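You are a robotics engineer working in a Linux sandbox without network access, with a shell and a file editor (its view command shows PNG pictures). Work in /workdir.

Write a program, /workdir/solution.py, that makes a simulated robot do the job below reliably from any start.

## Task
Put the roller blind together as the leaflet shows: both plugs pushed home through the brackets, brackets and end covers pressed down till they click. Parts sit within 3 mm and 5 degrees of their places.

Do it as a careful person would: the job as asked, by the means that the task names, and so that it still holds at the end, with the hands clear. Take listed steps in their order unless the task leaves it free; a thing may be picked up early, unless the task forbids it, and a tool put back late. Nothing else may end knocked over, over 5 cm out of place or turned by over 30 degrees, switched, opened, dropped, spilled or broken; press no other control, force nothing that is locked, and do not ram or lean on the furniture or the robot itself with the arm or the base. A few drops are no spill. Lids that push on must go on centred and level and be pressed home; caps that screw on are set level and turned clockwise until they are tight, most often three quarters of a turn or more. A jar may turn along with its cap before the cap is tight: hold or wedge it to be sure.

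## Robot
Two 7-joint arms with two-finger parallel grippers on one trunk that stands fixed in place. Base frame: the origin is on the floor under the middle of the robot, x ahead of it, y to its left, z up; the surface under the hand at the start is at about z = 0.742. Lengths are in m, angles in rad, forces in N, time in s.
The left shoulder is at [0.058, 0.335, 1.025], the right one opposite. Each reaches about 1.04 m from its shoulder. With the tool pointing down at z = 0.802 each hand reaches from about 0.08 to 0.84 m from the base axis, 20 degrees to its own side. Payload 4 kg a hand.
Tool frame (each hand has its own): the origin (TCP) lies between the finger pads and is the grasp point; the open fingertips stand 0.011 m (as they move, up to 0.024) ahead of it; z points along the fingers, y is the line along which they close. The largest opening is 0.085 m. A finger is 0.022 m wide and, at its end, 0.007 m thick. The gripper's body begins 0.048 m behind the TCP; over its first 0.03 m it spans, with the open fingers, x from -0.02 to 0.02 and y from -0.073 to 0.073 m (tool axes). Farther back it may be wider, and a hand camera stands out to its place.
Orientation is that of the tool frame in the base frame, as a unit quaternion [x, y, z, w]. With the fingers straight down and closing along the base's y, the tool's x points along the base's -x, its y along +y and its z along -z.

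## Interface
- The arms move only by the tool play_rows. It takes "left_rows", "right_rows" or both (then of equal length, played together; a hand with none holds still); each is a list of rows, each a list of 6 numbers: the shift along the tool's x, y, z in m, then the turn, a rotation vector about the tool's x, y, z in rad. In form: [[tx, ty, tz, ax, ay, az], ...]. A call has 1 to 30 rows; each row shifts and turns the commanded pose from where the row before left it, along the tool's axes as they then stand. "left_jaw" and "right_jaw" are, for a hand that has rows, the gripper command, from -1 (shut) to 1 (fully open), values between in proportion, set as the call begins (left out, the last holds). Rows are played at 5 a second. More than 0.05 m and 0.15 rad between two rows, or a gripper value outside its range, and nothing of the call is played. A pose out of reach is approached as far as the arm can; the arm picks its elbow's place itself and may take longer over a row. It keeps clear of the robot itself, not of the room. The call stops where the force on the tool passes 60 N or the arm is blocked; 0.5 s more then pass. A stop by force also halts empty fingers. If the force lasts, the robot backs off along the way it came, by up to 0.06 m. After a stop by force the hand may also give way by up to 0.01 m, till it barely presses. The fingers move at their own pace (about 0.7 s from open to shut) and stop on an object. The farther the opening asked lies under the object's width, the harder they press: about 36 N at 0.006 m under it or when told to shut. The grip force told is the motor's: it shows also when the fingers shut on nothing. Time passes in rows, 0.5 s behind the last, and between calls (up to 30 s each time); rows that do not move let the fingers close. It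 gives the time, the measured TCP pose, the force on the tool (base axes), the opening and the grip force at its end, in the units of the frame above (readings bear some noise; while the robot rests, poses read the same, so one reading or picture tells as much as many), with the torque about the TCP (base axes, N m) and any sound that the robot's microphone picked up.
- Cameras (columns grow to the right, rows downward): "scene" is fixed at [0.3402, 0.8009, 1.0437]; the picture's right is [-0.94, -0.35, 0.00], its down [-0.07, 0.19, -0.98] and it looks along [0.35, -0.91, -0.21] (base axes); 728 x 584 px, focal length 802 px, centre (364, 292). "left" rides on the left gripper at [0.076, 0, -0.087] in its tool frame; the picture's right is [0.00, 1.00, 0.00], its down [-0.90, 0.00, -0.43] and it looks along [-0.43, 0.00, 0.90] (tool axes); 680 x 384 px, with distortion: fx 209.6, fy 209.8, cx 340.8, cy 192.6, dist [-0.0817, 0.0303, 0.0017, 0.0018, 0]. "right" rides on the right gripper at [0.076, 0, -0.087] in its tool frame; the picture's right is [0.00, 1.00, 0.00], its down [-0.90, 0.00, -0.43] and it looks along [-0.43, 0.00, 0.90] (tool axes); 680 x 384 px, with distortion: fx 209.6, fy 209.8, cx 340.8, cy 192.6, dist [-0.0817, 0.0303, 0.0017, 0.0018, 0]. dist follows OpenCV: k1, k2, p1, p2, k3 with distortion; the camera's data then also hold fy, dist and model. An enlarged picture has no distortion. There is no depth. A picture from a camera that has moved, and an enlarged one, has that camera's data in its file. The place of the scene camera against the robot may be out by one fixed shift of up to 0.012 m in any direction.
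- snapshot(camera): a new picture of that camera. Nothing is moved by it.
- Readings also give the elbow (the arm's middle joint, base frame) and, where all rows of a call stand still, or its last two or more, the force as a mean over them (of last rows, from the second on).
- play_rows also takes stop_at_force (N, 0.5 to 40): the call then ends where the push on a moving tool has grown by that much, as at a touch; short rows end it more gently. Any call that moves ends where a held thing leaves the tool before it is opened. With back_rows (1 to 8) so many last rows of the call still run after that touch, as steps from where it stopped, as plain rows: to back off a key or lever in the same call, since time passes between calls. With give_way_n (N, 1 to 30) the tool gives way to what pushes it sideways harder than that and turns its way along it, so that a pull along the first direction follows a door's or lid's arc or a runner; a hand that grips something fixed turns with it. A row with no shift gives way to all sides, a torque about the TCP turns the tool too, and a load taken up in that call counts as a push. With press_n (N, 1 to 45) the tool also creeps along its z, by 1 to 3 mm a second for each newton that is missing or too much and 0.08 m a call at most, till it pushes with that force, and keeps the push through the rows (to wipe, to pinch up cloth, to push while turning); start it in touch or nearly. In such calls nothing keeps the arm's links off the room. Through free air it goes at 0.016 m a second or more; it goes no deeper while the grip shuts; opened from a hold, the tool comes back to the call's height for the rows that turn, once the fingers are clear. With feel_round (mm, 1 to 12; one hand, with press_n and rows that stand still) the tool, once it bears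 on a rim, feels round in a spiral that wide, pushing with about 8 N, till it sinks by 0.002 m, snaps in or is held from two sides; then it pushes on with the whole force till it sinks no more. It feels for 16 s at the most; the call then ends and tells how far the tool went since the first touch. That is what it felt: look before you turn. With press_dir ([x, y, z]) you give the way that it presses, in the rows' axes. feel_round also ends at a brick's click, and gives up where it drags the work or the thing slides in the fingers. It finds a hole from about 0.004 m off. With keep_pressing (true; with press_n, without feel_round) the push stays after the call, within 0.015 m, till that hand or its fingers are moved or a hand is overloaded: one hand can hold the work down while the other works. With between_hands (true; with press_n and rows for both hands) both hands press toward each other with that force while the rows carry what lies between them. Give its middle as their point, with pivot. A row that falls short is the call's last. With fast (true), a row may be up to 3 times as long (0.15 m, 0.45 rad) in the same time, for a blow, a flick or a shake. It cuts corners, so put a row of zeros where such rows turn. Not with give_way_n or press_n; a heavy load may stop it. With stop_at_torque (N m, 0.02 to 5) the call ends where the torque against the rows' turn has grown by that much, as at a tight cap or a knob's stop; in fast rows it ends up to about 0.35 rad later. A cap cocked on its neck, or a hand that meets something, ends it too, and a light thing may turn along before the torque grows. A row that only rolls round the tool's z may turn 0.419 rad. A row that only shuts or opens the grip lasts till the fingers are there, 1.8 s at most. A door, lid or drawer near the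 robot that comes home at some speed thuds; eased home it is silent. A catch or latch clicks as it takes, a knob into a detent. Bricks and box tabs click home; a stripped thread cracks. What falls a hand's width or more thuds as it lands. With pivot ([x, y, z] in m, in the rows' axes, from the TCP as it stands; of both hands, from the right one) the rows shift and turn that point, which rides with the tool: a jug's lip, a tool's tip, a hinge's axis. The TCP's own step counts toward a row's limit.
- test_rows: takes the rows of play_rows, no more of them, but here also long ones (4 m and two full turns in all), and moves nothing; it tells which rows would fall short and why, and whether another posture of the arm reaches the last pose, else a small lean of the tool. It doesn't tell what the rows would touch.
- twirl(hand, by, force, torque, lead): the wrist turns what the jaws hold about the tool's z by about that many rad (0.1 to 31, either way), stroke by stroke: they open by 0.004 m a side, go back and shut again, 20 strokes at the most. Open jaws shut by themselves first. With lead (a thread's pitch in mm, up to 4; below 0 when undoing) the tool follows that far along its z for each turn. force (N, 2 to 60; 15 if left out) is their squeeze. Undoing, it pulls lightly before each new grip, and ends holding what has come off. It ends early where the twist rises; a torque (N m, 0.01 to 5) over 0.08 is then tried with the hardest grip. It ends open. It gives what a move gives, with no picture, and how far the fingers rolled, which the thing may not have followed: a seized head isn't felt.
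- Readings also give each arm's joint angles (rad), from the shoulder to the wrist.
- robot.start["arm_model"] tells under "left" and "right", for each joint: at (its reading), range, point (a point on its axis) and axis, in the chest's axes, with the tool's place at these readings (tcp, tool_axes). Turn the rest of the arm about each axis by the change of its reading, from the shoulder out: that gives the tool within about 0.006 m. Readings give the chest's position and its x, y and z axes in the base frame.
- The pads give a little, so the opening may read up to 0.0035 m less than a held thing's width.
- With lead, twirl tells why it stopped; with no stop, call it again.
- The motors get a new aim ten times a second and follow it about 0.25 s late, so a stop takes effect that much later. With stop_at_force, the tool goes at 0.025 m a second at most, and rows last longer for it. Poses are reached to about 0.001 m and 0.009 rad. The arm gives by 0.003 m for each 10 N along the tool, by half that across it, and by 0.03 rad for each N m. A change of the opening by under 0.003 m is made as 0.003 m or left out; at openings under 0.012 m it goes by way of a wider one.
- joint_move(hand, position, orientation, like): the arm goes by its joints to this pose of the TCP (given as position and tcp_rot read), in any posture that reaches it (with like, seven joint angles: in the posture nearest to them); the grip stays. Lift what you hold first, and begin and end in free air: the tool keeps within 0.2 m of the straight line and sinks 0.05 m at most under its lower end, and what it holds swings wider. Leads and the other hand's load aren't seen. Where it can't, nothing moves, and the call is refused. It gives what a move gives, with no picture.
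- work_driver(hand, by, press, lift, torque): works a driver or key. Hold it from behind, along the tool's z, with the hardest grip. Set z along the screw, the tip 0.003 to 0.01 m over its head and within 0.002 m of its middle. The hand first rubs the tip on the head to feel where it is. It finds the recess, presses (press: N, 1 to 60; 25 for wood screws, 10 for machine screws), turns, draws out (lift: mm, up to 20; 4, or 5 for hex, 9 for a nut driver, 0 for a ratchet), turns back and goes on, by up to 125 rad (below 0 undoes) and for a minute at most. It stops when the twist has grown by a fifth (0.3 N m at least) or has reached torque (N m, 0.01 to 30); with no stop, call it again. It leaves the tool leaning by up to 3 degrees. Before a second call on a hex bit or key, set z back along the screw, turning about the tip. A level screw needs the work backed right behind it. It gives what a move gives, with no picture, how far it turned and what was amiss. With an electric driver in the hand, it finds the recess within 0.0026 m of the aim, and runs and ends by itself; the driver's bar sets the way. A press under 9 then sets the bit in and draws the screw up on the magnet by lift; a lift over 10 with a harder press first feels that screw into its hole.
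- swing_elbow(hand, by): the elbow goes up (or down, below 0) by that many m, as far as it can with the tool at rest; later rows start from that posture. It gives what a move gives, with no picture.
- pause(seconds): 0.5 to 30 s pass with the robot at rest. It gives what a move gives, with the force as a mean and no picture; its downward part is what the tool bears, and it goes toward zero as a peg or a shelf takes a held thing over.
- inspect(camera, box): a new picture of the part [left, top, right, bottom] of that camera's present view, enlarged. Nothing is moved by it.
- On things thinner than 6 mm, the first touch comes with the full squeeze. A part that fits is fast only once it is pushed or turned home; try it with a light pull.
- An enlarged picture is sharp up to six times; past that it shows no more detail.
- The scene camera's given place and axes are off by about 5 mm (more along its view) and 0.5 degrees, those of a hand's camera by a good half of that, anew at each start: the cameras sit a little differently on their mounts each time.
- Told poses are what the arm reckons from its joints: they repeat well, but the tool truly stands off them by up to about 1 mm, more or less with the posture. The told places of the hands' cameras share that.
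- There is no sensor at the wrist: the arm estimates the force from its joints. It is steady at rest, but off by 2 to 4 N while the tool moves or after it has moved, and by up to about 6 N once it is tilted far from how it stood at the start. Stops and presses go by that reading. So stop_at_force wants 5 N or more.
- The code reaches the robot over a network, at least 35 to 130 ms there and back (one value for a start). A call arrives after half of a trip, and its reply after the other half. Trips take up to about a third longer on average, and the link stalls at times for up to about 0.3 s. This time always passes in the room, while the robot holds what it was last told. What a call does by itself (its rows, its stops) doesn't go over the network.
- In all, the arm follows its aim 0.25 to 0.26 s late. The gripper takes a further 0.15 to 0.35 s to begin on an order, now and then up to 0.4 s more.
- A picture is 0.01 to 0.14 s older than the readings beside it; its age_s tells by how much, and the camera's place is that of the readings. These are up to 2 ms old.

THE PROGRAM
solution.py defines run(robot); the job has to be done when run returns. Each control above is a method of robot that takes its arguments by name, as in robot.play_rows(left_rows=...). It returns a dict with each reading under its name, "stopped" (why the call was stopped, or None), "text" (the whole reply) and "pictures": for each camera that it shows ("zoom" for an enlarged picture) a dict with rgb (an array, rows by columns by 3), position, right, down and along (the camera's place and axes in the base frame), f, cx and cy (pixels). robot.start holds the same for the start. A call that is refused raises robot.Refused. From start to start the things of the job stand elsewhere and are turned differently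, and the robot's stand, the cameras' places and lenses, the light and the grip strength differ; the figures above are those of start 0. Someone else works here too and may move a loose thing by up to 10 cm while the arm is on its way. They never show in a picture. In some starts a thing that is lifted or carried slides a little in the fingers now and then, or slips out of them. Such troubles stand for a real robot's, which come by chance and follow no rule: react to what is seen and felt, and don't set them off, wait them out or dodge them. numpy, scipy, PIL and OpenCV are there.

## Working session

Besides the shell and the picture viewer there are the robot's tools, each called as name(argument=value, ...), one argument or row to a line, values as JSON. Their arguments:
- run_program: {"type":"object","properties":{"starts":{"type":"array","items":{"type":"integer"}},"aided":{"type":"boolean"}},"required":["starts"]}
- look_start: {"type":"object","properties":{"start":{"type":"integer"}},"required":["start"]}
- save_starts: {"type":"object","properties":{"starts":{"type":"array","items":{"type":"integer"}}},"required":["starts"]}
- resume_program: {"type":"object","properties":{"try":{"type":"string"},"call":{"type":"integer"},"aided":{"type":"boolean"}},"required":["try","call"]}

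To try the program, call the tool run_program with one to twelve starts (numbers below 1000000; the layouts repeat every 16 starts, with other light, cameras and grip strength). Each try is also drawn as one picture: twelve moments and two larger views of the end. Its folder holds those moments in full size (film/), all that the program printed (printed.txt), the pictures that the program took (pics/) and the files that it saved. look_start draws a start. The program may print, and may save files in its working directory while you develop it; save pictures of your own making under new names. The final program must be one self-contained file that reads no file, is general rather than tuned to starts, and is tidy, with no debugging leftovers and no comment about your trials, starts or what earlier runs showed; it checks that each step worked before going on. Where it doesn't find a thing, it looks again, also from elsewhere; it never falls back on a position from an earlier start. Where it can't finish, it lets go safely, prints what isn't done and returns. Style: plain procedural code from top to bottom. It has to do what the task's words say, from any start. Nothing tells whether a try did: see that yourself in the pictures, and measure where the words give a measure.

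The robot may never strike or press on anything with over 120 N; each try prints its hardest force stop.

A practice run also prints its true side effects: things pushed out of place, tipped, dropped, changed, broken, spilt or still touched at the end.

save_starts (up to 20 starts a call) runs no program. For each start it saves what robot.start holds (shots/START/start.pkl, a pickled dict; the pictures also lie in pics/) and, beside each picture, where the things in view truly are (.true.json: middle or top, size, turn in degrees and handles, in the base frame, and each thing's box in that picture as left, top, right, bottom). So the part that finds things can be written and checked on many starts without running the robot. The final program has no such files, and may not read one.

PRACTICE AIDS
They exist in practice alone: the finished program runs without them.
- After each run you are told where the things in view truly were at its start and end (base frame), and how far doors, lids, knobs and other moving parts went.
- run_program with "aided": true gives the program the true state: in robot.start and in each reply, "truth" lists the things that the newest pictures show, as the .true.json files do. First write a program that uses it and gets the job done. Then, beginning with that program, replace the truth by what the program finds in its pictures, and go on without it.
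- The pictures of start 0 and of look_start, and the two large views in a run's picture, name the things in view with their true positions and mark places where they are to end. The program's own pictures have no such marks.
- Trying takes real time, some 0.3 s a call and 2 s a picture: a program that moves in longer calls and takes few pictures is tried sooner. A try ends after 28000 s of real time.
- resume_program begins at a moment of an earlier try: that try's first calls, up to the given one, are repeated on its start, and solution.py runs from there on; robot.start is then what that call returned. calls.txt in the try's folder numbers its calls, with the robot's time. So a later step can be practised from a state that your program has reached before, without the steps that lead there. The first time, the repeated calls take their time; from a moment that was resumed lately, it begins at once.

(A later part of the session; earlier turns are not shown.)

run_program(
  starts=[49,50,51,53,54,55,57,58,60,61,62,63],
  aided=true,
)

```text
start 49: the program ran to its end; ended at 3351 s after 1432 calls; force stops 0; side effects: none; picture: runs/044_start49/film.png
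truly, at the start (base frame, m): blind rail middle [0.539, 0.136, 0.757], turned -96.0 degrees; blind roller middle [0.384, 0.105, 0.776], turned -100.0 degrees; spring plug middle [0.563, 0.407, 0.765], turned -131.0 degrees; idle plug middle [0.496, -0.106, 0.765], turned 17.0 degrees; blind bracket middle [0.638, 0.232, 0.779], turned -91.0 degrees; blind bracket middle [0.637, 0.182, 0.779], turned -91.0 degrees; end cover middle [0.637, 0.014, 0.76], turned 104.0 degrees; end cover middle [0.567, -0.196, 0.76], turned -149.0 degrees; plug rest middle [0.48, 0.372, 0.756], turned 84.0 degrees; plug rest middle [0.428, -0.137, 0.756], turned 84.0 degrees; roller rest middle [0.384, 0.105, 0.753], turned -100.0 degrees; backup power module middle [0.397, -0.297, 0.766], turned -96.0 degrees; bracket rest middle [0.638, 0.207, 0.754], turned -91.0 degrees; data module middle [0.486, -0.306, 0.766], turned -96.0 degrees
truly, at the end (base frame, m): blind rail middle [0.552, 0.212, 0.757], turned -94.0 degrees; blind roller middle [0.383, 0.106, 0.776], turned -101.0 degrees; spring plug middle [0.535, 0.43, 0.765], turned -131.0 degrees; idle plug middle [0.496, -0.106, 0.765], turned 17.0 degrees; blind bracket middle [0.564, 0.386, 0.779], turned -93.0 degrees; blind bracket middle [0.541, 0.038, 0.779], turned -93.0 degrees; end cover middle [0.637, 0.014, 0.76], turned 104.0 degrees; end cover middle [0.567, -0.196, 0.76], turned -149.0 degrees; plug rest middle [0.48, 0.372, 0.756], turned 84.0 degrees; roller rest middle [0.379, 0.085, 0.753], turned -101.0 degrees; plug rest middle [0.428, -0.137, 0.756], turned 84.0 degrees; backup power module middle [0.397, -0.297, 0.766], turned -96.0 degrees; bracket rest middle [0.638, 0.207, 0.754], turned -91.0 degrees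; data module middle [0.486, -0.306, 0.766], turned -96.0 degrees
Trying again: the roller doesn't go between the brackets
Trying again: the roller doesn't go between the brackets
Trying again: the roller doesn't go between the brackets
Trying again: the roller doesn't go between the brackets
Trying again: the roller doesn't go between the brackets
Trying again: the roller doesn't go between the brackets
Trying again: the roller doesn't go between the brackets
Trying again: the roller doesn't go between the brackets
Trying again: the roller doesn't go between the brackets
Trying again: the roller doesn't go between the brackets
Trying again: the roller doesn't go between the brackets
Trying again: the roller doesn't go between the brackets
Not fitted: roller, spring plug, idle plug, cover, cover

start 50: the program ran to its end; ended at 2738 s after 1223 calls; force stops 0; side effects: none; picture: runs/044_start50/film.png
truly, at the start (base frame, m): blind rail middle [0.518, 0.053, 0.748], turned -91.0 degrees; blind roller middle [0.401, 0.05, 0.767], turned -92.0 degrees; spring plug middle [0.367, 0.382, 0.756], turned 72.0 degrees; idle plug middle [0.605, -0.236, 0.756], turned 90.0 degrees; blind bracket middle [0.603, 0.279, 0.77], turned -59.0 degrees; blind bracket middle [0.628, 0.236, 0.77], turned -59.0 degrees; end cover middle [0.651, 0.099, 0.751], turned 77.0 degrees; end cover middle [0.663, -0.14, 0.751], turned -163.0 degrees; plug rest middle [0.463, -0.19, 0.747], turned -89.0 degrees; roller rest middle [0.401, 0.05, 0.744], turned -92.0 degrees; plug rest middle [0.401, 0.315, 0.747], turned 66.0 degrees; bracket rest middle [0.616, 0.257, 0.745], turned -59.0 degrees; backup power module middle [0.45, -0.343, 0.757], turned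 -89.0 degrees; data module middle [0.54, -0.341, 0.757], turned -89.0 degrees; switch module middle [0.63, -0.34, 0.757], turned -89.0 degrees
truly, at the end (base frame, m): blind rail middle [0.52, 0.06, 0.748], turned -91.0 degrees; blind roller middle [0.52, 0.06, 0.774], turned -91.0 degrees; spring plug middle [0.524, 0.216, 0.774], turned -91.0 degrees; idle plug middle [0.517, -0.109, 0.775], turned -91.0 degrees; end cover middle [0.525, 0.241, 0.776], turned 88.0 degrees; end cover middle [0.516, -0.12, 0.776], turned -90.0 degrees; plug rest middle [0.463, -0.19, 0.747], turned -89.0 degrees; roller rest middle [0.397, 0.046, 0.744], turned -92.0 degrees; plug rest middle [0.406, 0.312, 0.747], turned 64.0 degrees; bracket rest middle [0.616, 0.256, 0.745], turned -58.0 degrees; backup power module middle [0.45, -0.343, 0.757], turned -89.0 degrees; data module middle [0.54, -0.341, 0.757], turned -89.0 degrees; switch module middle [0.63, -0.34, 0.757], turned -89.0 degrees
Trying again: the roller doesn't go between the brackets
Trying again: the roller doesn't go between the brackets
Trying again: the roller doesn't go between the brackets
Trying again: the roller doesn't go between the brackets
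Trying again: the idle plug slipped out of the fingers
Trying again: the idle plug slipped out of the fingers
Trying again: the idle plug slipped out of the fingers
Trying again: the fingers met something over the cover

start 51: the program ran to its end; ended at 1809 s after 652 calls; force stops 0; side effects: none; picture: runs/044_start51/film.png
truly, at the start (base frame, m): blind rail middle [0.604, 0.25, 0.757], turned 91.0 degrees; blind roller middle [0.522, 0.115, 0.776], turned -92.0 degrees; spring plug middle [0.424, 0.424, 0.765], turned -36.0 degrees; idle plug middle [0.528, -0.197, 0.765], turned -40.0 degrees; blind bracket middle [0.721, 0.286, 0.779], turned -73.0 degrees; blind bracket middle [0.735, 0.238, 0.779], turned -73.0 degrees; end cover middle [0.704, -0.088, 0.761], turned -55.0 degrees; end cover middle [0.597, -0.024, 0.761], turned -174.0 degrees; plug rest middle [0.516, 0.436, 0.756], turned 67.0 degrees; plug rest middle [0.504, -0.121, 0.756], turned -91.0 degrees; roller rest middle [0.522, 0.115, 0.754], turned -92.0 degrees; backup power module middle [0.485, -0.273, 0.767], turned -91.0 degrees
truly, at the end (base frame, m): blind rail middle [0.603, 0.249, 0.757], turned 91.0 degrees; blind roller middle [0.522, 0.12, 0.776], turned -91.0 degrees; spring plug middle [0.424, 0.424, 0.765], turned -36.0 degrees; idle plug middle [0.528, -0.197, 0.765], turned -40.0 degrees; blind bracket middle [0.6, 0.424, 0.779], turned -89.0 degrees; blind bracket middle [0.607, 0.075, 0.779], turned -89.0 degrees; end cover middle [0.704, -0.088, 0.761], turned -55.0 degrees; end cover middle [0.597, -0.024, 0.761], turned -174.0 degrees; plug rest middle [0.516, 0.436, 0.756], turned 67.0 degrees; plug rest middle [0.504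, -0.121, 0.756], turned -91.0 degrees; roller rest middle [0.522, 0.116, 0.754], turned -91.0 degrees; backup power module middle [0.485, -0.273, 0.767], turned -91.0 degrees
Trying again: the bracket slipped out of the fingers
Trying again: the roller has shifted in the fingers
Trying again: the roller has shifted in the fingers
Trying again: the roller has shifted in the fingers
Trying again: the roller has shifted in the fingers
Trying again: the roller has shifted in the fingers
Trying again: the roller has shifted in the fingers
Trying again: the roller has shifted in the fingers
Trying again: the roller has shifted in the fingers
Trying again: the roller has shifted in the fingers
Trying again: the roller has shifted in the fingers
Trying again: the roller has shifted in the fingers
Trying again: the roller has shifted in the fingers
Not fitted: roller, spring plug, idle plug, cover, cover

start 53: the program ran to its end; ended at 1542 s after 617 calls; force stops 0; side effects: none; picture: runs/044_start53/film.png
truly, at the start (base frame, m): blind rail middle [0.547, 0.1, 0.752], turned -103.0 degrees; blind roller middle [0.416, 0.09, 0.771], turned -104.0 degrees; spring plug middle [0.537, 0.363, 0.76], turned -75.0 degrees; idle plug middle [0.638, -0.155, 0.76], turned -55.0 degrees; blind bracket middle [0.714, 0.211, 0.774], turned -119.0 degrees; blind bracket middle [0.69, 0.167, 0.774], turned -119.0 degrees; end cover middle [0.69, 0.072, 0.768], turned -103.0 degrees; end cover middle [0.648, 0.001, 0.755], turned 114.0 degrees; plug rest middle [0.472, 0.375, 0.751], turned 85.0 degrees; plug rest middle [0.43, -0.145, 0.751], turned -95.0 degrees; bracket rest middle [0.702, 0.189, 0.749], turned -119.0 degrees; backup power module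 middle [0.403, -0.296, 0.761], turned -95.0 degrees; data module middle [0.493, -0.303, 0.761], turned -95.0 degrees; switch module middle [0.582, -0.31, 0.761], turned -95.0 degrees; network module middle [0.397, -0.375, 0.761], turned -95.0 degrees; power module middle [0.486, -0.383, 0.761], turned -95.0 degrees
truly, at the end (base frame, m): blind rail middle [0.547, 0.1, 0.752], turned -103.0 degrees; blind roller middle [0.424, 0.087, 0.771], turned -105.0 degrees; spring plug middle [0.537, 0.363, 0.76], turned -75.0 degrees; idle plug middle [0.638, -0.155, 0.76], turned -55.0 degrees; blind bracket middle [0.587, 0.27, 0.774], turned -103.0 degrees; blind bracket middle [0.507, -0.07, 0.774], turned -103.0 degrees; end cover middle [0.69, 0.072, 0.768], turned -103.0 degrees; end cover middle [0.648, 0.001, 0.755], turned 114.0 degrees; plug rest middle [0.472, 0.375, 0.751], turned 85.0 degrees; plug rest middle [0.43, -0.145, 0.751], turned -95.0 degrees; roller rest middle [0.425, 0.089, 0.748], turned -105.0 degrees; bracket rest middle [0.702, 0.189, 0.749], turned -119.0 degrees; backup power module middle [0.403, -0.296, 0.761], turned -95.0 degrees; data module middle [0.493, -0.303, 0.761], turned -95.0 degrees; switch module middle [0.582, -0.31, 0.761], turned -95.0 degrees; network module middle [0.397, -0.375, 0.761], turned -95.0 degrees
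Trying again: the roller has shifted in the fingers
Trying again: the roller has shifted in the fingers
Trying again: the roller has shifted in the fingers
Trying again: the roller has shifted in the fingers
Trying again: the roller has shifted in the fingers
Trying again: the roller has shifted in the fingers
Trying again: the roller has shifted in the fingers
Trying again: the roller has shifted in the fingers
Trying again: the roller has shifted in the fingers
Trying again: the roller has shifted in the fingers
Trying again: the roller has shifted in the fingers
Trying again: the roller has shifted in the fingers
Not fitted: roller, spring plug, idle plug, cover, cover

start 54: the program ran to its end; ended at 1841 s after 809 calls; force stops 0; side effects: none; picture: runs/044_start54/film.png
truly, at the start (base frame, m): blind rail middle [0.602, 0.032, 0.743], turned -100.0 degrees; blind roller middle [0.467, 0.023, 0.762], turned -97.0 degrees; spring plug middle [0.47, 0.345, 0.751], turned -124.0 degrees; idle plug middle [0.673, -0.241, 0.752], turned 24.0 degrees; blind bracket middle [0.759, 0.121, 0.765], turned -98.0 degrees; blind bracket middle [0.752, 0.071, 0.765], turned -98.0 degrees; end cover middle [0.722, -0.076, 0.747], turned -24.0 degrees; end cover middle [0.733, -0.165, 0.747], turned 112.0 degrees; plug rest middle [0.542, 0.272, 0.742], turned 83.0 degrees; plug rest middle [0.483, -0.239, 0.759], turned -97.0 degrees; roller rest middle [0.467, 0.023, 0.74], turned -97.0 degrees; data module middle [0.54, -0.406, 0.753], turned -97.0 degrees; backup power module middle [0.45, -0.396, 0.753], turned -97.0 degrees; bracket rest middle [0.755, 0.096, 0.741], turned -98.0 degrees; switch module middle [0.629, -0.417, 0.753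], turned -97.0 degrees; network module middle [0.441, -0.476, 0.753], turned -97.0 degrees
truly, at the end (base frame, m): blind rail middle [0.602, 0.034, 0.743], turned -101.0 degrees; blind roller middle [0.602, 0.034, 0.77], turned -101.0 degrees; idle plug middle [0.569, -0.132, 0.77], turned -102.0 degrees; blind bracket middle [0.636, 0.205, 0.766], turned -101.0 degrees; blind bracket middle [0.567, -0.137, 0.766], turned -101.0 degrees; end cover middle [0.637, 0.212, 0.772], turned 78.0 degrees; end cover middle [0.566, -0.143, 0.772], turned -101.0 degrees; plug rest middle [0.542, 0.272, 0.742], turned 83.0 degrees; plug rest middle [0.483, -0.239, 0.759], turned -97.0 degrees; roller rest middle [0.468, 0.022, 0.74], turned -97.0 degrees; data module middle [0.54, -0.406, 0.753], turned -97.0 degrees; backup power module middle [0.45, -0.396, 0.753], turned -97.0 degrees; bracket rest middle [0.755, 0.096, 0.741], turned -98.0 degrees; switch module middle [0.629, -0.417, 0.753], turned -97.0 degrees; network module middle [0.441, -0.476, 0.753], turned -97.0 degrees; power module middle [0.531, -0.486, 0.753], turned -97.0 degrees
Trying again: the roller doesn't go between the brackets
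Trying again: the roller has shifted in the fingers
Trying again: the roller doesn't go between the brackets
Trying again: no cover is to be seen

start 55: the program ran to its end; ended at 1738 s after 646 calls; force stops 0; side effects: none; picture: runs/044_start55/film.png
truly, at the start (base frame, m): blind rail middle [0.57, 0.102, 0.754], turned -95.0 degrees; blind roller middle [0.436, 0.114, 0.773], turned -96.0 degrees; spring plug middle [0.554, 0.362, 0.762], turned -135.0 degrees; idle plug middle [0.356, -0.021, 0.762], turned 83.0 degrees; blind bracket middle [0.73, 0.141, 0.776], turned -116.0 degrees; blind bracket middle [0.708, 0.096, 0.776], turned -116.0 degrees; end cover middle [0.727, -0.049, 0.757], turned -125.0 degrees; end cover middle [0.575, -0.175, 0.757], turned 176.0 degrees; plug rest middle [0.45, 0.381, 0.753], turned 110.0 degrees; plug rest middle [0.448, -0.155, 0.753], turned -95.0 degrees; roller rest middle [0.436, 0.114, 0.75], turned -96.0 degrees; backup power module middle [0.419, -0.306, 0.763], turned -95.0 degrees; bracket rest middle [0.719, 0.118, 0.751], turned -116.0 degrees; data module middle [0.509, -0.314, 0.763], turned -95.0 degrees
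truly, at the end (base frame, m): blind rail middle [0.569, 0.102, 0.754], turned -95.0 degrees; blind roller middle [0.434, 0.106, 0.773], turned -96.0 degrees; spring plug middle [0.554, 0.362, 0.762], turned -135.0 degrees; idle plug middle [0.356, -0.021, 0.762], turned 83.0 degrees; blind bracket middle [0.585, 0.276, 0.776], turned -95.0 degrees; blind bracket middle [0.554, -0.072, 0.776], turned -95.0 degrees; end cover middle [0.727, -0.049, 0.757], turned -125.0 degrees; end cover middle [0.575, -0.175, 0.757], turned 176.0 degrees; plug rest middle [0.45, 0.381, 0.753], turned 110.0 degrees; plug rest middle [0.448, -0.155, 0.753], turned -95.0 degrees; roller rest middle [0.435, 0.116, 0.75], turned -96.0 degrees; backup power module middle [0.419, -0.306, 0.763], turned -95.0 degrees; bracket rest middle [0.719, 0.118, 0.751], turned -116.0 degrees; data module middle [0.509, -0.314, 0.763], turned -95.0 degrees
Trying again: the roller has shifted in the fingers
Trying again: the roller has shifted in the fingers
Trying again: the roller has shifted in the fingers
Trying again: the roller has shifted in the fingers
Trying again: the roller has shifted in the fingers
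Trying again: the roller has shifted in the fingers
Trying again: the roller has shifted in the fingers
Trying again: the roller has shifted in the fingers
Trying again: the roller has shifted in the fingers
Trying again: the roller has shifted in the fingers
Trying again: the roller has shifted in the fingers
Trying again: the roller has shifted in the fingers
Not fitted: roller, spring plug, idle plug, cover, cover

start 57: the program ran to its end; ended at 1976 s after 878 calls; force stops 0; side effects: none; picture: runs/044_start57/film.png
truly, at the start (base frame, m): blind rail middle [0.53, 0.009, 0.746], turned -102.0 degrees; blind roller middle [0.404, 0.052, 0.765], turned -105.0 degrees; spring plug middle [0.596, 0.279, 0.754], turned -134.0 degrees; idle plug middle [0.353, -0.156, 0.754], turned -28.0 degrees; blind bracket middle [0.703, 0.132, 0.768], turned -115.0 degrees; blind bracket middle [0.682, 0.086, 0.768], turned -115.0 degrees; end cover middle [0.632, -0.083, 0.75], turned 168.0 degrees; end cover middle [0.546, -0.286, 0.75], turned 47.0 degrees; plug rest middle [0.498, 0.281, 0.745], turned 83.0 degrees; plug rest middle [0.437, -0.237, 0.745], turned -97.0 degrees; roller rest middle [0.404, 0.052, 0.743], turned -105.0 degrees; backup power module middle [0.404, -0.387, 0.756], turned -97.0 degrees; data module middle [0.494, -0.397, 0.756], turned -97.0 degrees
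truly, at the end (base frame, m): blind rail middle [0.531, 0.011, 0.746], turned -102.0 degrees; blind roller middle [0.389, 0.052, 0.765], turned -102.0 degrees; spring plug middle [0.596, 0.279, 0.754], turned -134.0 degrees; idle plug middle [0.353, -0.158, 0.755], turned -29.0 degrees; blind bracket middle [0.567, 0.182, 0.769], turned -102.0 degrees; blind bracket middle [0.496, -0.159, 0.769], turned -101.0 degrees; end cover middle [0.632, -0.083, 0.75], turned 168.0 degrees; end cover middle [0.546, -0.286, 0.75], turned 47.0 degrees; plug rest middle [0.498, 0.281, 0.745], turned 83.0 degrees; plug rest middle [0.437, -0.237, 0.745], turned -97.0 degrees; roller rest middle [0.389, 0.052, 0.743], turned -102.0 degrees; backup power module middle [0.404, -0.387, 0.756], turned -97.0 degrees; data module middle [0.494, -0.397, 0.756], turned -97.0 degrees
Trying again: the roller doesn't go between the brackets
Trying again: the roller has shifted in the fingers
Trying again: the roller has shifted in the fingers
Trying again: the roller has shifted in the fingers
Trying again: the roller doesn't go between the brackets
Trying again: the roller slipped out of the fingers
Trying again: the roller has shifted in the fingers
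Trying again: the roller has shifted in the fingers
Trying again: the roller doesn't go between the brackets
Trying again: the roller has shifted in the fingers
Trying again: the roller has shifted in the fingers
Trying again: the roller has shifted in the fingers
Not fitted: roller, spring plug, idle plug, cover, cover

start 58: the program ran to its end; ended at 1160 s after 489 calls; force stops 0; side effects: none; picture: runs/044_start58/film.png
truly, at the start (base frame, m): blind rail middle [0.481, 0.262, 0.747], turned -86.0 degrees; blind roller middle [0.351, 0.238, 0.766], turned -86.0 degrees; spring plug middle [0.307, 0.487, 0.755], turned 119.0 degrees; idle plug middle [0.481, -0.004, 0.755], turned 97.0 degrees; blind bracket middle [0.598, 0.416, 0.769], turned -101.0 degrees; blind bracket middle [0.588, 0.367, 0.769], turned -101.0 degrees; end cover middle [0.63, 0.256, 0.75], turned 35.0 degrees; end cover middle [0.595, 0.097, 0.75], turned 25.0 degrees; plug rest middle [0.424, -0.045, 0.746], turned -86.0 degrees; plug rest middle [0.391, 0.474, 0.746], turned 93.0 degrees; roller rest middle [0.351, 0.238, 0.743], turned -86.0 degrees; bracket rest middle [0.593, 0.391, 0.744], turned -101.0 degrees; backup power module middle [0.419, -0.199, 0.756], turned -86.0 degrees; data module middle [0.509, -0.193, 0.756], turned -86.0 degrees
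truly, at the end (base frame, m): blind rail middle [0.481, 0.264, 0.747], turned -85.0 degrees; blind roller middle [0.481, 0.263, 0.773], turned -85.0 degrees; spring plug middle [0.468, 0.42, 0.774], turned -85.0 degrees; idle plug middle [0.495, 0.095, 0.774], turned -85.0 degrees; blind bracket middle [0.466, 0.438, 0.769], turned -86.0 degrees; end cover middle [0.466, 0.444, 0.775], turned 94.0 degrees; end cover middle [0.496, 0.084, 0.775], turned -86.0 degrees; plug rest middle [0.424, -0.045, 0.746], turned -86.0 degrees; plug rest middle [0.391, 0.474, 0.746], turned 93.0 degrees; roller rest middle [0.352, 0.239, 0.743], turned -86.0 degrees; bracket rest middle [0.593, 0.391, 0.744], turned -101.0 degrees; backup power module middle [0.419, -0.199, 0.756], turned -86.0 degrees; data module middle [0.509, -0.193, 0.756], turned -86.0 degrees
Trying again: the idle plug slipped out of the fingers
Trying again: the cover slipped out of the fingers

start 60: the program ran to its end; ended at 3141 s after 1529 calls; force stops 0; side effects: none; picture: runs/044_start60/film.png
truly, at the start (base frame, m): blind rail middle [0.63, 0.087, 0.746], turned 92.0 degrees; blind roller middle [0.516, 0.092, 0.765], turned -96.0 degrees; spring plug middle [0.468, 0.355, 0.754], turned 27.0 degrees; idle plug middle [0.477, -0.213, 0.754], turned 42.0 degrees; blind bracket middle [0.751, 0.22, 0.768], turned -125.0 degrees; blind bracket middle [0.722, 0.179, 0.768], turned -125.0 degrees; end cover middle [0.732, 0.045, 0.749], turned -72.0 degrees; end cover middle [0.793, -0.143, 0.749], turned 142.0 degrees; plug rest middle [0.545, 0.329, 0.745], turned 91.0 degrees; roller rest middle [0.516, 0.092, 0.742], turned -96.0 degrees; plug rest middle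 [0.556, -0.193, 0.745], turned -89.0 degrees; bracket rest middle [0.736, 0.199, 0.743], turned -125.0 degrees
truly, at the end (base frame, m): blind rail middle [0.63, 0.128, 0.746], turned 98.0 degrees; blind roller middle [0.519, 0.1, 0.765], turned -100.0 degrees; spring plug middle [0.468, 0.355, 0.754], turned 27.0 degrees; idle plug middle [0.477, -0.213, 0.754], turned 42.0 degrees; blind bracket middle [0.605, 0.301, 0.768], turned -82.0 degrees; blind bracket middle [0.656, -0.045, 0.768], turned -82.0 degrees; end cover middle [0.732, 0.045, 0.749], turned -72.0 degrees; end cover middle [0.793, -0.143, 0.749], turned 142.0 degrees; plug rest middle [0.545, 0.329, 0.745], turned 91.0 degrees; roller rest middle [0.511, 0.06, 0.742], turned -100.0 degrees; plug rest middle [0.556, -0.193, 0.745], turned -89.0 degrees; bracket rest middle [0.736, 0.199, 0.743], turned -125.0 degrees
Trying again: the bracket slipped out of the fingers
Trying again: the bracket did not stay where it was laid
Trying again: the roller doesn't go between the brackets
Trying again: the roller doesn't go between the brackets
Trying again: the roller doesn't go between the brackets
Trying again: the roller has shifted in the fingers
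Trying again: the roller doesn't go between the brackets
Trying again: the roller doesn't go between the brackets
Trying again: the roller doesn't go between the brackets
Trying again: the roller doesn't go between the brackets
Trying again: the roller doesn't go between the brackets
Trying again: the roller doesn't go between the brackets
Trying again: the roller slipped out of the fingers
Trying again: the roller doesn't go between the brackets
Not fitted: roller, spring plug, idle plug, cover, cover

start 61: the program ran to its end; ended at 1614 s after 630 calls; force stops 0; side effects: none; picture: runs/044_start61/film.png
truly, at the start (base frame, m): blind rail middle [0.628, 0.11, 0.749], turned -94.0 degrees; blind roller middle [0.517, 0.069, 0.768], turned -99.0 degrees; spring plug middle [0.653, 0.379, 0.757], turned 172.0 degrees; idle plug middle [0.44, -0.201, 0.757], turned -61.0 degrees; blind bracket middle [0.724, 0.149, 0.771], turned -100.0 degrees; blind bracket middle [0.715, 0.1, 0.771], turned -100.0 degrees; end cover middle [0.71, -0.187, 0.752], turned 18.0 degrees; end cover middle [0.623, -0.163, 0.752], turned 89.0 degrees; plug rest middle [0.553, 0.334, 0.748], turned 87.0 degrees; plug rest middle [0.527, -0.187, 0.748], turned -93.0 degrees; roller rest middle [0.517, 0.069, 0.745], turned -99.0 degrees; backup power module middle [0.504, -0.339, 0.758], turned -93.0 degrees; data module middle [0.594, -0.343, 0.758], turned -93.0 degrees; bracket rest middle [0.72, 0.125, 0.746], turned -100.0 degrees; network module middle [0.5, -0.419, 0.758], turned -93.0 degrees
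truly, at the end (base frame, m): blind rail middle [0.628, 0.109, 0.749], turned -94.0 degrees; blind roller middle [0.52, 0.065, 0.768], turned -98.0 degrees; spring plug middle [0.653, 0.379, 0.757], turned 172.0 degrees; idle plug middle [0.44, -0.201, 0.757], turned -61.0 degrees; blind bracket middle [0.64, 0.283, 0.771], turned -93.0 degrees; blind bracket middle [0.616, -0.065, 0.771], turned -94.0 degrees; end cover middle [0.71, -0.187, 0.752], turned 18.0 degrees; end cover middle [0.623, -0.163, 0.752], turned 89.0 degrees; plug rest middle [0.553, 0.334, 0.748], turned 87.0 degrees; plug rest middle [0.527, -0.187, 0.748], turned -93.0 degrees; roller rest middle [0.52, 0.066, 0.745], turned -98.0 degrees; backup power module middle [0.504, -0.339, 0.758], turned -93.0 degrees; data module middle [0.594, -0.343, 0.758], turned -93.0 degrees; bracket rest middle [0.72, 0.127, 0.746], turned -99.0 degrees; network module middle [0.5, -0.419, 0.758], turned -93.0 degrees
Trying again: the roller has shifted in the fingers
Trying again: the roller has shifted in the fingers
Trying again: the roller has shifted in the fingers
Trying again: the roller has shifted in the fingers
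Trying again: the roller has shifted in the fingers
Trying again: the roller has shifted in the fingers
Trying again: the roller has shifted in the fingers
Trying again: the roller has shifted in the fingers
Trying again: the roller has shifted in the fingers
Trying again: the roller has shifted in the fingers
Trying again: the roller has shifted in the fingers
Trying again: the roller has shifted in the fingers
Not fitted: roller, spring plug, idle plug, cover, cover

start 62: the program ran to its end; ended at 1540 s after 588 calls; force stops 0; side effects: none; picture: runs/044_start62/film.png
truly, at the start (base frame, m): blind rail middle [0.595, 0.145, 0.745], turned 88.0 degrees; blind roller middle [0.484, 0.181, 0.764], turned -79.0 degrees; spring plug middle [0.413, 0.519, 0.753], turned -119.0 degrees; idle plug middle [0.419, -0.176, 0.754], turned 66.0 degrees; blind bracket middle [0.684, 0.278, 0.767], turned -84.0 degrees; blind bracket middle [0.69, 0.229, 0.767], turned -84.0 degrees; end cover middle [0.687, 0.07, 0.749], turned -140.0 degrees; end cover middle [0.724, -0.031, 0.749], turned 57.0 degrees; plug rest middle [0.457, 0.423, 0.744], turned 98.0 degrees; plug rest middle [0.5, -0.116, 0.744], turned -92.0 degrees; roller rest middle [0.484, 0.181, 0.742], turned -79.0 degrees; backup power module middle [0.48, -0.268, 0.755], turned -92.0 degrees; bracket rest middle [0.687, 0.254, 0.743], turned -84.0 degrees; data module middle [0.57, -0.271, 0.755], turned -92.0 degrees; network module middle [0.477, -0.348, 0.755], turned -92.0 degrees
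truly, at the end (base frame, m): blind rail middle [0.594, 0.144, 0.745], turned 88.0 degrees; blind roller middle [0.594, 0.144, 0.772], turned -92.0 degrees; spring plug middle [0.599, 0.301, 0.772], turned -91.0 degrees; idle plug middle [0.589, -0.025, 0.772], turned -91.0 degrees; end cover middle [0.599, 0.325, 0.774], turned 88.0 degrees; end cover middle [0.589, -0.036, 0.774], turned -91.0 degrees; plug rest middle [0.457, 0.423, 0.744], turned 98.0 degrees; plug rest middle [0.5, -0.116, 0.744], turned -92.0 degrees; roller rest middle [0.485, 0.181, 0.742], turned -79.0 degrees; backup power module middle [0.48, -0.268, 0.755], turned -92.0 degrees; bracket rest middle [0.687, 0.254, 0.743], turned -83.0 degrees; data module middle [0.57, -0.271, 0.755], turned -92.0 degrees; network module middle [0.477, -0.348, 0.755], turned -92.0 degrees; switch module middle [0.66, -0.274, 0.755], turned -92.0 degrees
Trying again: the roller has shifted in the fingers
Trying again: the cover slipped out of the fingers
Trying again: the cover slipped out of the fingers

start 63: the program ran to its end; ended at 2849 s after 1221 calls; force stops 0; side effects: none; picture: runs/044_start63/film.png
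truly, at the start (base frame, m): blind rail middle [0.561, 0.209, 0.739], turned -88.0 degrees; blind roller middle [0.443, 0.171, 0.758], turned -83.0 degrees; spring plug middle [0.692, 0.471, 0.747], turned -19.0 degrees; idle plug middle [0.654, -0.068, 0.747], turned 77.0 degrees; blind bracket middle [0.684, 0.293, 0.761], turned -57.0 degrees; blind bracket middle [0.711, 0.251, 0.761], turned -57.0 degrees; end cover middle [0.665, 0.085, 0.743], turned -63.0 degrees; end cover middle [0.748, 0.043, 0.743], turned 115.0 degrees; plug rest middle [0.479, 0.459, 0.738], turned 93.0 degrees; plug rest middle [0.51, -0.062, 0.738], turned -87.0 degrees; roller rest middle [0.443, 0.171, 0.736], turned -83.0 degrees; bracket rest middle [0.698, 0.272, 0.736], turned -57.0 degrees; backup power module middle [0.504, -0.215, 0.749], turned -87.0 degrees; data module middle [0.594, -0.21, 0.749], turned -87.0 degrees; network module middle [0.509, -0.295, 0.749], turned -87.0 degrees; switch module middle [0.684, -0.204, 0.749], turned -87.0 degrees
truly, at the end (base frame, m): blind rail middle [0.567, 0.246, 0.739], turned -84.0 degrees; blind roller middle [0.435, 0.187, 0.758], turned -86.0 degrees; spring plug middle [0.692, 0.471, 0.747], turned -19.0 degrees; idle plug middle [0.654, -0.068, 0.747], turned 77.0 degrees; blind bracket middle [0.584, 0.073, 0.761], turned -84.0 degrees; blind bracket middle [0.55, 0.42, 0.761], turned -84.0 degrees; end cover middle [0.665, 0.085, 0.743], turned -63.0 degrees; end cover middle [0.748, 0.043, 0.743], turned 115.0 degrees; plug rest middle [0.479, 0.459, 0.738], turned 93.0 degrees; plug rest middle [0.51, -0.062, 0.738], turned -87.0 degrees; roller rest middle [0.437, 0.152, 0.736], turned -86.0 degrees; bracket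 rest middle [0.698, 0.272, 0.736], turned -57.0 degrees; backup power module middle [0.504, -0.215, 0.749], turned -87.0 degrees; data module middle [0.594, -0.21, 0.749], turned -87.0 degrees; network module middle [0.509, -0.295, 0.749], turned -87.0 degrees; switch module middle [0.684, -0.204, 0.749], turned -87.0 degrees
Trying again: no bracket is to be seen
Trying again: the roller doesn't go between the brackets
Trying again: the roller has shifted in the fingers
Trying again: the roller doesn't go between the brackets
Trying again: the roller has shifted in the fingers
Trying again: the roller doesn't go between the brackets
Trying again: the roller doesn't go between the brackets
Trying again: the roller doesn't go between the brackets
Trying again: the roller doesn't go between the brackets
Trying again: the roller doesn't go between the brackets
Trying again: the roller has shifted in the fingers
Trying again: the roller has shifted in the fingers
Trying again: the roller has shifted in the fingers
Not fitted: roller, spring plug, idle plug, cover, cover
```

```bash
cd /workdir && ls && ls runs | tail -30 && wc -l src/*.py && grep -E "fit |held|refind roller" runs/044_start55/log.txt | cut -c1-200 | head -40
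```

```text
dev
keep
log.txt
looks.pkl
pics
runs
shots
solution.py
src
start0
037_start14
038_start14
039_start14
040_start9
041_start32
041_start33
041_start34
041_start35
041_start38
041_start39
041_start40
041_start42
041_start43
041_start44
042_start34
043_start43
043_start48
043_start56
044_start49
044_start50
044_start51
044_start53
044_start54
044_start55
044_start57
044_start58
044_start60
044_start61
044_start62
044_start63
   95 src/a_head.py
  156 src/b_shapes.py
  158 src/c_fit.py
  119 src/d_kinds.py
  327 src/d_move.py
  305 src/e_find.py
  279 src/f_handle.py
  421 src/g_steps.py
 1860 total
[66 210s] fit 0.83 0.91 rail [-2.5  0.2 -0.5][-0.   0.   0.5] ERR rail [ 0.  -0.4 -1.3] part [ 0.2 -0.7  1.3] tilt 1
[66 210s] held [ 0.3 -0.3  1.4][-0.1  1.4  0.3]
[73 219s] fit 0.82 0.92 rail [ 0.5 -0.4  0.4][-0.  -0.   0.1] ERR rail [ 0.4  0.1 -0.9] part [ 0.5 -0.4  0.8] tilt 1
[73 219s] held [-0.2  0.2 -0.7][-0.1 -0.2  0.1]
[92 261s] fit 0.79 0.87 rail [ 0.2 -0.5  0.6][ 0. -0.  0.] ERR rail [-0.1  0.2 -0.3] part [-0.  -0.1  0.6] tilt 0
[115 324s] fit 0.89 0.85 rail [-1.2  0.3 -0.6][ 0.   0.  -0.1] ERR rail [-0.3 -1.  -0.9] part [0.  0.6 0.9] tilt 1
[115 324s] held [-0.3  0.   0.7][ 0.  -1.   0.2]
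[122 333s] fit 0.89 0.81 rail [0.1 0.2 0. ][-0.  0.  0.] ERR rail [-0.5 -0.9 -0.8] part [0.3 1.  1.2] tilt 0
[122 333s] held [ 0.1 -0.2 -0.3][ 0.2  0.1 -0.2]
[140 383s] fit 0.80 0.90 rail [ 2.2 -0.3  0.1][-0.  -0.  -0.9] ERR rail [ 0.4  2.4 -0.8] part [ 0.1 -2.7  0.9] tilt 0
[143 396s] refind roller left 0.86 [-1.6  1.3  0.3][-0.6  0.4  0.3] true[-0.6  0.7 -2.4]
[148 413s] refind roller right 0.77 [ 0.9 12.1  0.1][-0.9 -0.3 -0.4] true[ 0.3 12.8 -2.2]
[160 441s] fit 0.37 0.79 rail [-2.4  0.2  1. ][ 0.  -0.   0.8] ERR rail [ 0.5 -0.   0.2] part [-13.1   0.4   1.2] tilt 10
[160 441s] held [-0.   0.6 -3. ][-0.  -0.6  0.4]
[187 511s] refind roller left 0.83 [-1.8  2.6  0.2][-0.5  0.5  0.3] true[-1.2  1.3 -2.5]
[193 529s] refind roller right 0.75 [ 1.3 11.9  0.1][-1.1 -0.3 -0.3] true[ 0.1 13.2 -2.4]
[205 556s] fit 0.36 0.80 rail [-0.8  0.3  0.5][-0.  -0.   0.1] ERR rail [ 0.6 -0.2  0.2] part [-13.4   0.3   1.3] tilt 10
[205 556s] held [-0.7  0.6 -2.9][ 0.  -0.7  1.2]
[230 626s] refind roller left 0.84 [-1.4  1.9  0.2][-0.4  0.5  0.4] true[-0.1  0.7 -3. ]
[235 643s] refind roller right 0.71 [ 0.5 11.4  0.1][-1.3 -0.2 -0.3] true[ 0.4 12.  -2.9]
[247 670s] fit 0.34 0.80 rail [-0.2 -0.2 -0.3][-0.  -0.   0.1] ERR rail [ 0.8  0.3 -0.1] part [-13.8  -1.    1.6] tilt 10
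[247 670s] held [ 0.5 -0.4 -4.2][-0.  -0.2 -0.5]
[273 739s] refind roller left 0.87 [-1.2  1.   0.3][-0.5  0.5  0.3] true[ 0.1  0.5 -2.1]
[278 756s] refind roller right 0.80 [ 1.2 11.   0.2][-0.9 -0.4 -0.9] true[ 1.3 11.5 -1.9]
[290 783s] fit 0.45 0.80 rail [-0.3 -0.3 -0.2][-0.  -0.   0.1] ERR rail [ 0.7  0.2 -0.3] part [-14.1  -1.3   2.5] tilt 12
[290 783s] held [ 1.4 -0.5 -2.5][-0.   0.6  0. ]
[315 854s] refind roller left 0.83 [-1.3  1.7  0.2][-0.5  0.4  0.3] true[-0.4  1.  -2.6]
[320 872s] refind roller right 0.74 [ 0.7 11.7  0.1][-0.8 -0.3 -0.4] true[ 0.3 12.7 -2.5]
[332 900s] fit 0.32 0.80 rail [-0.5 -0.1 -0.1][-0.  -0.   0.1] ERR rail [ 0.6  0.3 -0. ] part [-13.2  -0.6  -4.5] tilt 12
[332 900s] held [ 0.5 -0.1  2.3][-0.1  4.  -0.1]
[358 969s] refind roller left 0.83 [-1.6  2.2  0.2][-0.5  0.5  0.4] true[-0.1  0.2 -2.8]
[364 986s] refind roller right 0.73 [ 0.8 11.8  0.1][-1.  -0.2 -0.3] true[ 0.6 12.  -2.7]
[376 1014s] fit 0.34 0.79 rail [-0.7 -0.3 -0.1][-0.  -0.   0.1] ERR rail [ 0.7  0.1 -0.1] part [-13.8  -1.    1.6] tilt 13
[376 1014s] held [ 0.6 -0.1 -3.9][-0.  -0.3 -0.4]
[402 1084s] refind roller left 0.85 [-1.8  1.5  0.3][-0.6  0.5  0.3] true[-0.9  0.7 -2.4]
[407 1101s] refind roller right 0.75 [ 1.2 11.8  0.1][-0.9 -0.3 -0.4] true[ 0.3 12.5 -2.2]
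[419 1128s] fit 0.35 0.80 rail [-0.9 -0.1 -0.1][-0. -0. -0.] ERR rail [ 0.6  0.5 -0.2] part [-14.   -1.1   1.9] tilt 12
[419 1128s] held [ 1.3 -0.3 -3.5][-0.1  0.3 -0.2]
[444 1199s] refind roller left 0.82 [-1.8  1.6  0.2][-0.5  0.5  0.3] true[-0.7  0.4 -2.9]
[449 1216s] refind roller right 0.72 [ 0.7 11.5  0.1][-1.1 -0.2 -0.4] true[-0.1 11.9 -2.7]
```

```bash
cd /workdir && diff -r dev/src_v5 src | head -400
```

```text
diff -r dev/src_v5/d_kinds.py src/d_kinds.py
42a43,44
>         for wall in (-14.8, 14.8):
>             found += grasps((-side * 1.2, wall, 23), Y, side * 90, 13.8, 22.5, False)
66c68
<                      grasps=grasps((0, 0, -9), Y, 0, 44, 66)[:1], rests=[rest(ROLLER, 25, turn=HALF)],
---
>                      grasps=grasps((0, 0, -9), Y, 0, 44, 66)[:1], rests=[rest(ROLLER, 24.5, turn=HALF)],
diff -r dev/src_v5/d_move.py src/d_move.py
16c16
<     if state.grip is not None and gap(state.grip.hand) < 2 * MM:
---
>     if state.grip is not None and gap(state.grip.hand) < state.grip.empty + 2 * MM:
103,104c103
<     cells = np.clip(((points[:, :2] - MAP[0, 0]) / CELL).round().astype(int), 0, np.array(MAP.shape[:2]) - 1)
<     return points[:, 2] - state.table - state.heights[cells[:, 0], cells[:, 1]]
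---
>     return points[:, 2] - state.table - state.heights[cells_of(points)]
219c218
<             risk = max(risk, 0.03 - headroom(swept).min(), state.table + 0.07 - swept[:, 2].min(), 0.13 - arm_gap(hand, joints))
---
>             risk = max(risk, 0.03 - headroom(swept).min(), state.table + 0.08 - swept[:, 2].min(), 0.13 - arm_gap(hand, joints))
223,224c222,238
< def swing(hand, pose, joints, splits=2):
<     """Goes to a posture by the joints, in halves where the robot refuses the whole way. Tells whether it arrived."""
---
> def routes_to(hand, goal, like):
>     """The safest ways to a tool pose, the best first. Each is a list of poses with their postures."""
>     drawn = [shifted(pose, [min(0.45 - pose[0, 3], 0), 0, max(state.table + 0.24 - pose[2, 3], 0)]) for pose in (tool(hand), goal)]
>     routes = []
>     for extra, poses in enumerate([[goal], [drawn[0], goal], [drawn[1], goal], [*drawn, goal], [home(hand), goal]]):
>         stops, costs = zip(*[posture(hand, pose, joints_of(hand) if pose is drawn[0] else like) for pose in poses])
>         if sum(costs) < np.inf:
>             routes.append((route_risk(hand, list(stops)) + 0.002 * (extra + sum(costs)), list(zip(poses, stops))))
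>     if not routes:
>         raise Failed(f"the {hand} arm doesn't reach")
>     note_route(hand, routes)
>     routes.sort(key=lambda route: route[0])
>     return [route for risk, route in routes if risk < routes[0][0] + 0.02]
> 
> 
> def swing(hand, pose, joints, part, splits=2):
>     """Goes to a posture by the joints, first a part of the way where the robot refuses the whole. Tells whether it arrived."""
230,231c244,245
<         midway = (joints_of(hand) + joints) / 2
<         return splits > 0 and swing(hand, arm_at(hand, midway)[1], midway, splits - 1) and swing(hand, pose, joints, splits - 1)
---
>         midway = joints_of(hand) + part * (joints - joints_of(hand))
>         return splits > 0 and all(swing(hand, *stop, part, splits - 1) for stop in ((arm_at(hand, midway)[1], midway), (pose, joints)))
240,250c254,258
<     drawn = [shifted(pose, [min(0.45 - pose[0, 3], 0), 0, max(state.table + 0.24 - pose[2, 3], 0)]) for pose in (tool(hand), over)]
<     routes = []
<     for extra, poses in enumerate([[over], [drawn[0], over], [drawn[1], over], [*drawn, over], [home(hand), over]]):
<         stops = [posture(hand, pose, joints_of(hand) if pose is drawn[0] else like) for pose in poses]
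<         if all(cost < np.inf for _, cost in stops):
<             stops, costs = zip(*stops)
<             routes.append((route_risk(hand, list(stops)) + 0.002 * (extra + sum(costs)), list(zip(poses, stops))))
<     if not routes:
<         raise Failed(f"the {hand} arm doesn't reach")
<     note_route(hand, routes)
<     if not all(swing(hand, *stop) for stop in min(routes, key=lambda route: route[0])[1]):
---
>     for attempt, part in enumerate((0.5, 0.7, 0.3)):
>         routes = routes_to(hand, over, like)
>         if all(swing(hand, *stop, part) for stop in routes[attempt % len(routes)]):
>             break
>     else:
diff -r dev/src_v5/e_find.py src/e_find.py
7c7
< ON_TABLE = [8 * MM, 8 * MM, 3 * MM, 0.5 * DEG, 0.5 * DEG, 10 * DEG]
---
> ON_TABLE = [8 * MM, 8 * MM, 0.4 * MM, 0.5 * DEG, 0.5 * DEG, 10 * DEG]
23a24,38
> def cells_of(points):
>     return tuple(np.clip(((points[:, :2] - MAP[0, 0]) / CELL).round().astype(int), 0, np.array(MAP.shape[:2]) - 1).T)
> 
> 
> def guess_heights(covered, known):
>     """How high unknown things may stand on the covered cells: the wider, the higher, and behind the rail as high as the leaflet."""
>     marks = np.zeros(covered.shape, bool)
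>     for item in known:
>         marks[cells_of(apply(item.pose, item.form.points))] = True
>     inward = ndimage.distance_transform_edt(covered & ~ndimage.binary_fill_holes(ndimage.binary_dilation(marks, iterations=3)), CELL)
>     bulky = ndimage.distance_transform_edt(inward < 0.06, CELL) < 0.06
>     behind = MAP[..., 0] > 0.6 if state.rail is None else (MAP - state.rail[:2, 3]) @ state.rail[:2, 1] > 0.05
>     return np.minimum(1.7 * inward + 4 * ndimage.distance_transform_edt(bulky, CELL), np.where(behind, 0.27, 0.05))
> 
> 
25c40
<     """Marks the cells of the table that are bare, and guesses how high unknown things stand on the others."""
---
>     """Marks the cells of the table that are bare and those on which something may lie, and takes the table's colour."""
43,44c58
<     behind = MAP[..., 0] > 0.6 if state.rail is None else apply(inv(state.rail), points)[..., 1] > 0.05
<     state.heights = np.minimum(1.7 * ndimage.distance_transform_edt(~bare) * CELL, np.where(behind, 0.27, 0.05))
---
>     state.heights = guess_heights(~bare, known)
173c187
<     """How much a find counts: more near where such a part was let go, less far from the rail or where a close look has shown none."""
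---
>     """How much a find counts: more near where such a part was let go, less far off or where a close look has shown none."""
175c189
<     far = 0 if state.rail is None else np.linalg.norm(place - state.rail[:3, 3]) / 0.45
---
>     far = np.linalg.norm(place[:2]) / 0.85 if state.rail is None else np.linalg.norm(place - state.rail[:3, 3]) / 0.45
184c198
<     spread = np.multiply(ON_TABLE, [1, 1, 1 if state.levels else 4, 1, 1, 1])
---
>     spread = np.multiply(ON_TABLE, [1, 1, 1 if state.levels else 30, 1, 1, 1])
diff -r dev/src_v5/f_handle.py src/f_handle.py
134c134
<     loose = [10 * MM, 10 * MM, 3 * MM if part.name == "roller" else 0.6 * MM, DEG, DEG, 15 * DEG]
---
>     loose = [10 * MM, 10 * MM, (0.2 if part.name == "roller" else 0.6) * MM, DEG, DEG, 15 * DEG]
142a143,149
> def buried(item, hiders):
>     """Whether a body lies partly inside the table or other things, as no real part can."""
>     points = apply(item.pose, item.form.points)
>     inside = [np.all(apply(inv(place), points) @ normals.T < offsets - 2 * MM, axis=1) for solids, place, _ in hiders for normals, offsets in solids]
>     return np.any([points[:, 2] < state.table - 4 * MM, *inside], axis=0).mean() > 0.15
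> 
> 
157a165
>     found = [item for item in found if item.length > 9 * kind.radius and not buried(item, views[-1].hiders)]
161c169
<     note('examine', part.name, '%.2f %.2f' % (seen.share, seen.merit), show(seen.pose), true_off(part.name, seen)); [dump('examine', view, [seen]) for view in views]
---
>     note('examine', part.name, '%.2f %.2f L%.0f' % (seen.share, seen.merit, seen.length / kind.radius), show(seen.pose), true_off(part.name, seen)); [dump('examine', view, [seen]) for view in views]
188c196,197
<     """Lowers the open fingers to a pose and shuts them on a part."""
---
>     """Lowers the open fingers to a pose and shuts them on a part. Gives the opening that they have without it.
>     The fingertips advance as they shut, so near the table they shut no farther than a firm grip needs."""
195c204,205
<     jaws(hand, 0)
---
>     empty = 0.0 if apply(goal, hand_points(0.01))[:, 2].min() > state.table else max(grasp.width - 0.01, 0.0)
>     jaws(hand, empty)
197c207
<     if not -grasp.give < gap(hand) - grasp.width < 2 * MM:
---
>     if gap(hand) < empty + 2 * MM or not -grasp.give < gap(hand) - grasp.width < 2 * MM:
200a211
>     return empty
213c224
<     close_on(hand, goal, grasp, part.name)
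---
>     empty = close_on(hand, goal, grasp, part.name)
216c227
<     state.grip = Record(hand=hand, name=part.name, form=KINDS[part.name].form, held=held, grasp=grasp, taken_at=goal)
---
>     state.grip = Record(hand=hand, name=part.name, form=KINDS[part.name].form, held=held, grasp=grasp, empty=empty, taken_at=goal)
diff -r dev/src_v5/g_steps.py src/g_steps.py
70c70
<     slips = [SAME] + [frame(-drop * MM * holder[2, :3], rot(turn * DEG * Y)) for drop, turn in ((4, 0), (8, 0), (0, 7), (0, -7)) if widely]
---
>     slips = [frame(-drop * MM * holder[2, :3], rot(turn * DEG * Y)) for drop in (0, 4, 8, 12) for turn in (0, 7, -7, 14, -14)] if widely else [SAME]
396a397,408
> def withdraw(poses):
>     """Empties the hands and brings them to poses clear of the work."""
>     for attempt in range(3):
>         try:
>             free_hands()
>             for hand in sorted(HANDS, key=lambda hand: SIDE[hand] * tool(hand)[1, 3]):
>                 travel(hand, home(hand) if attempt > 0 else poses[hand])
>             return
>         except (Failed, state.robot.Refused) as trouble:
>             print(f"While withdrawing: {trouble}")
> 
> 
402a415
>     start = dict(state.aim)
408,412c421
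<     for finish in (free_hands, lambda: park("left"), lambda: park("right")):
<         try:
<             finish()
<         except (Failed, robot.Refused) as trouble:
<             print(trouble)
---
>     withdraw(start)
```

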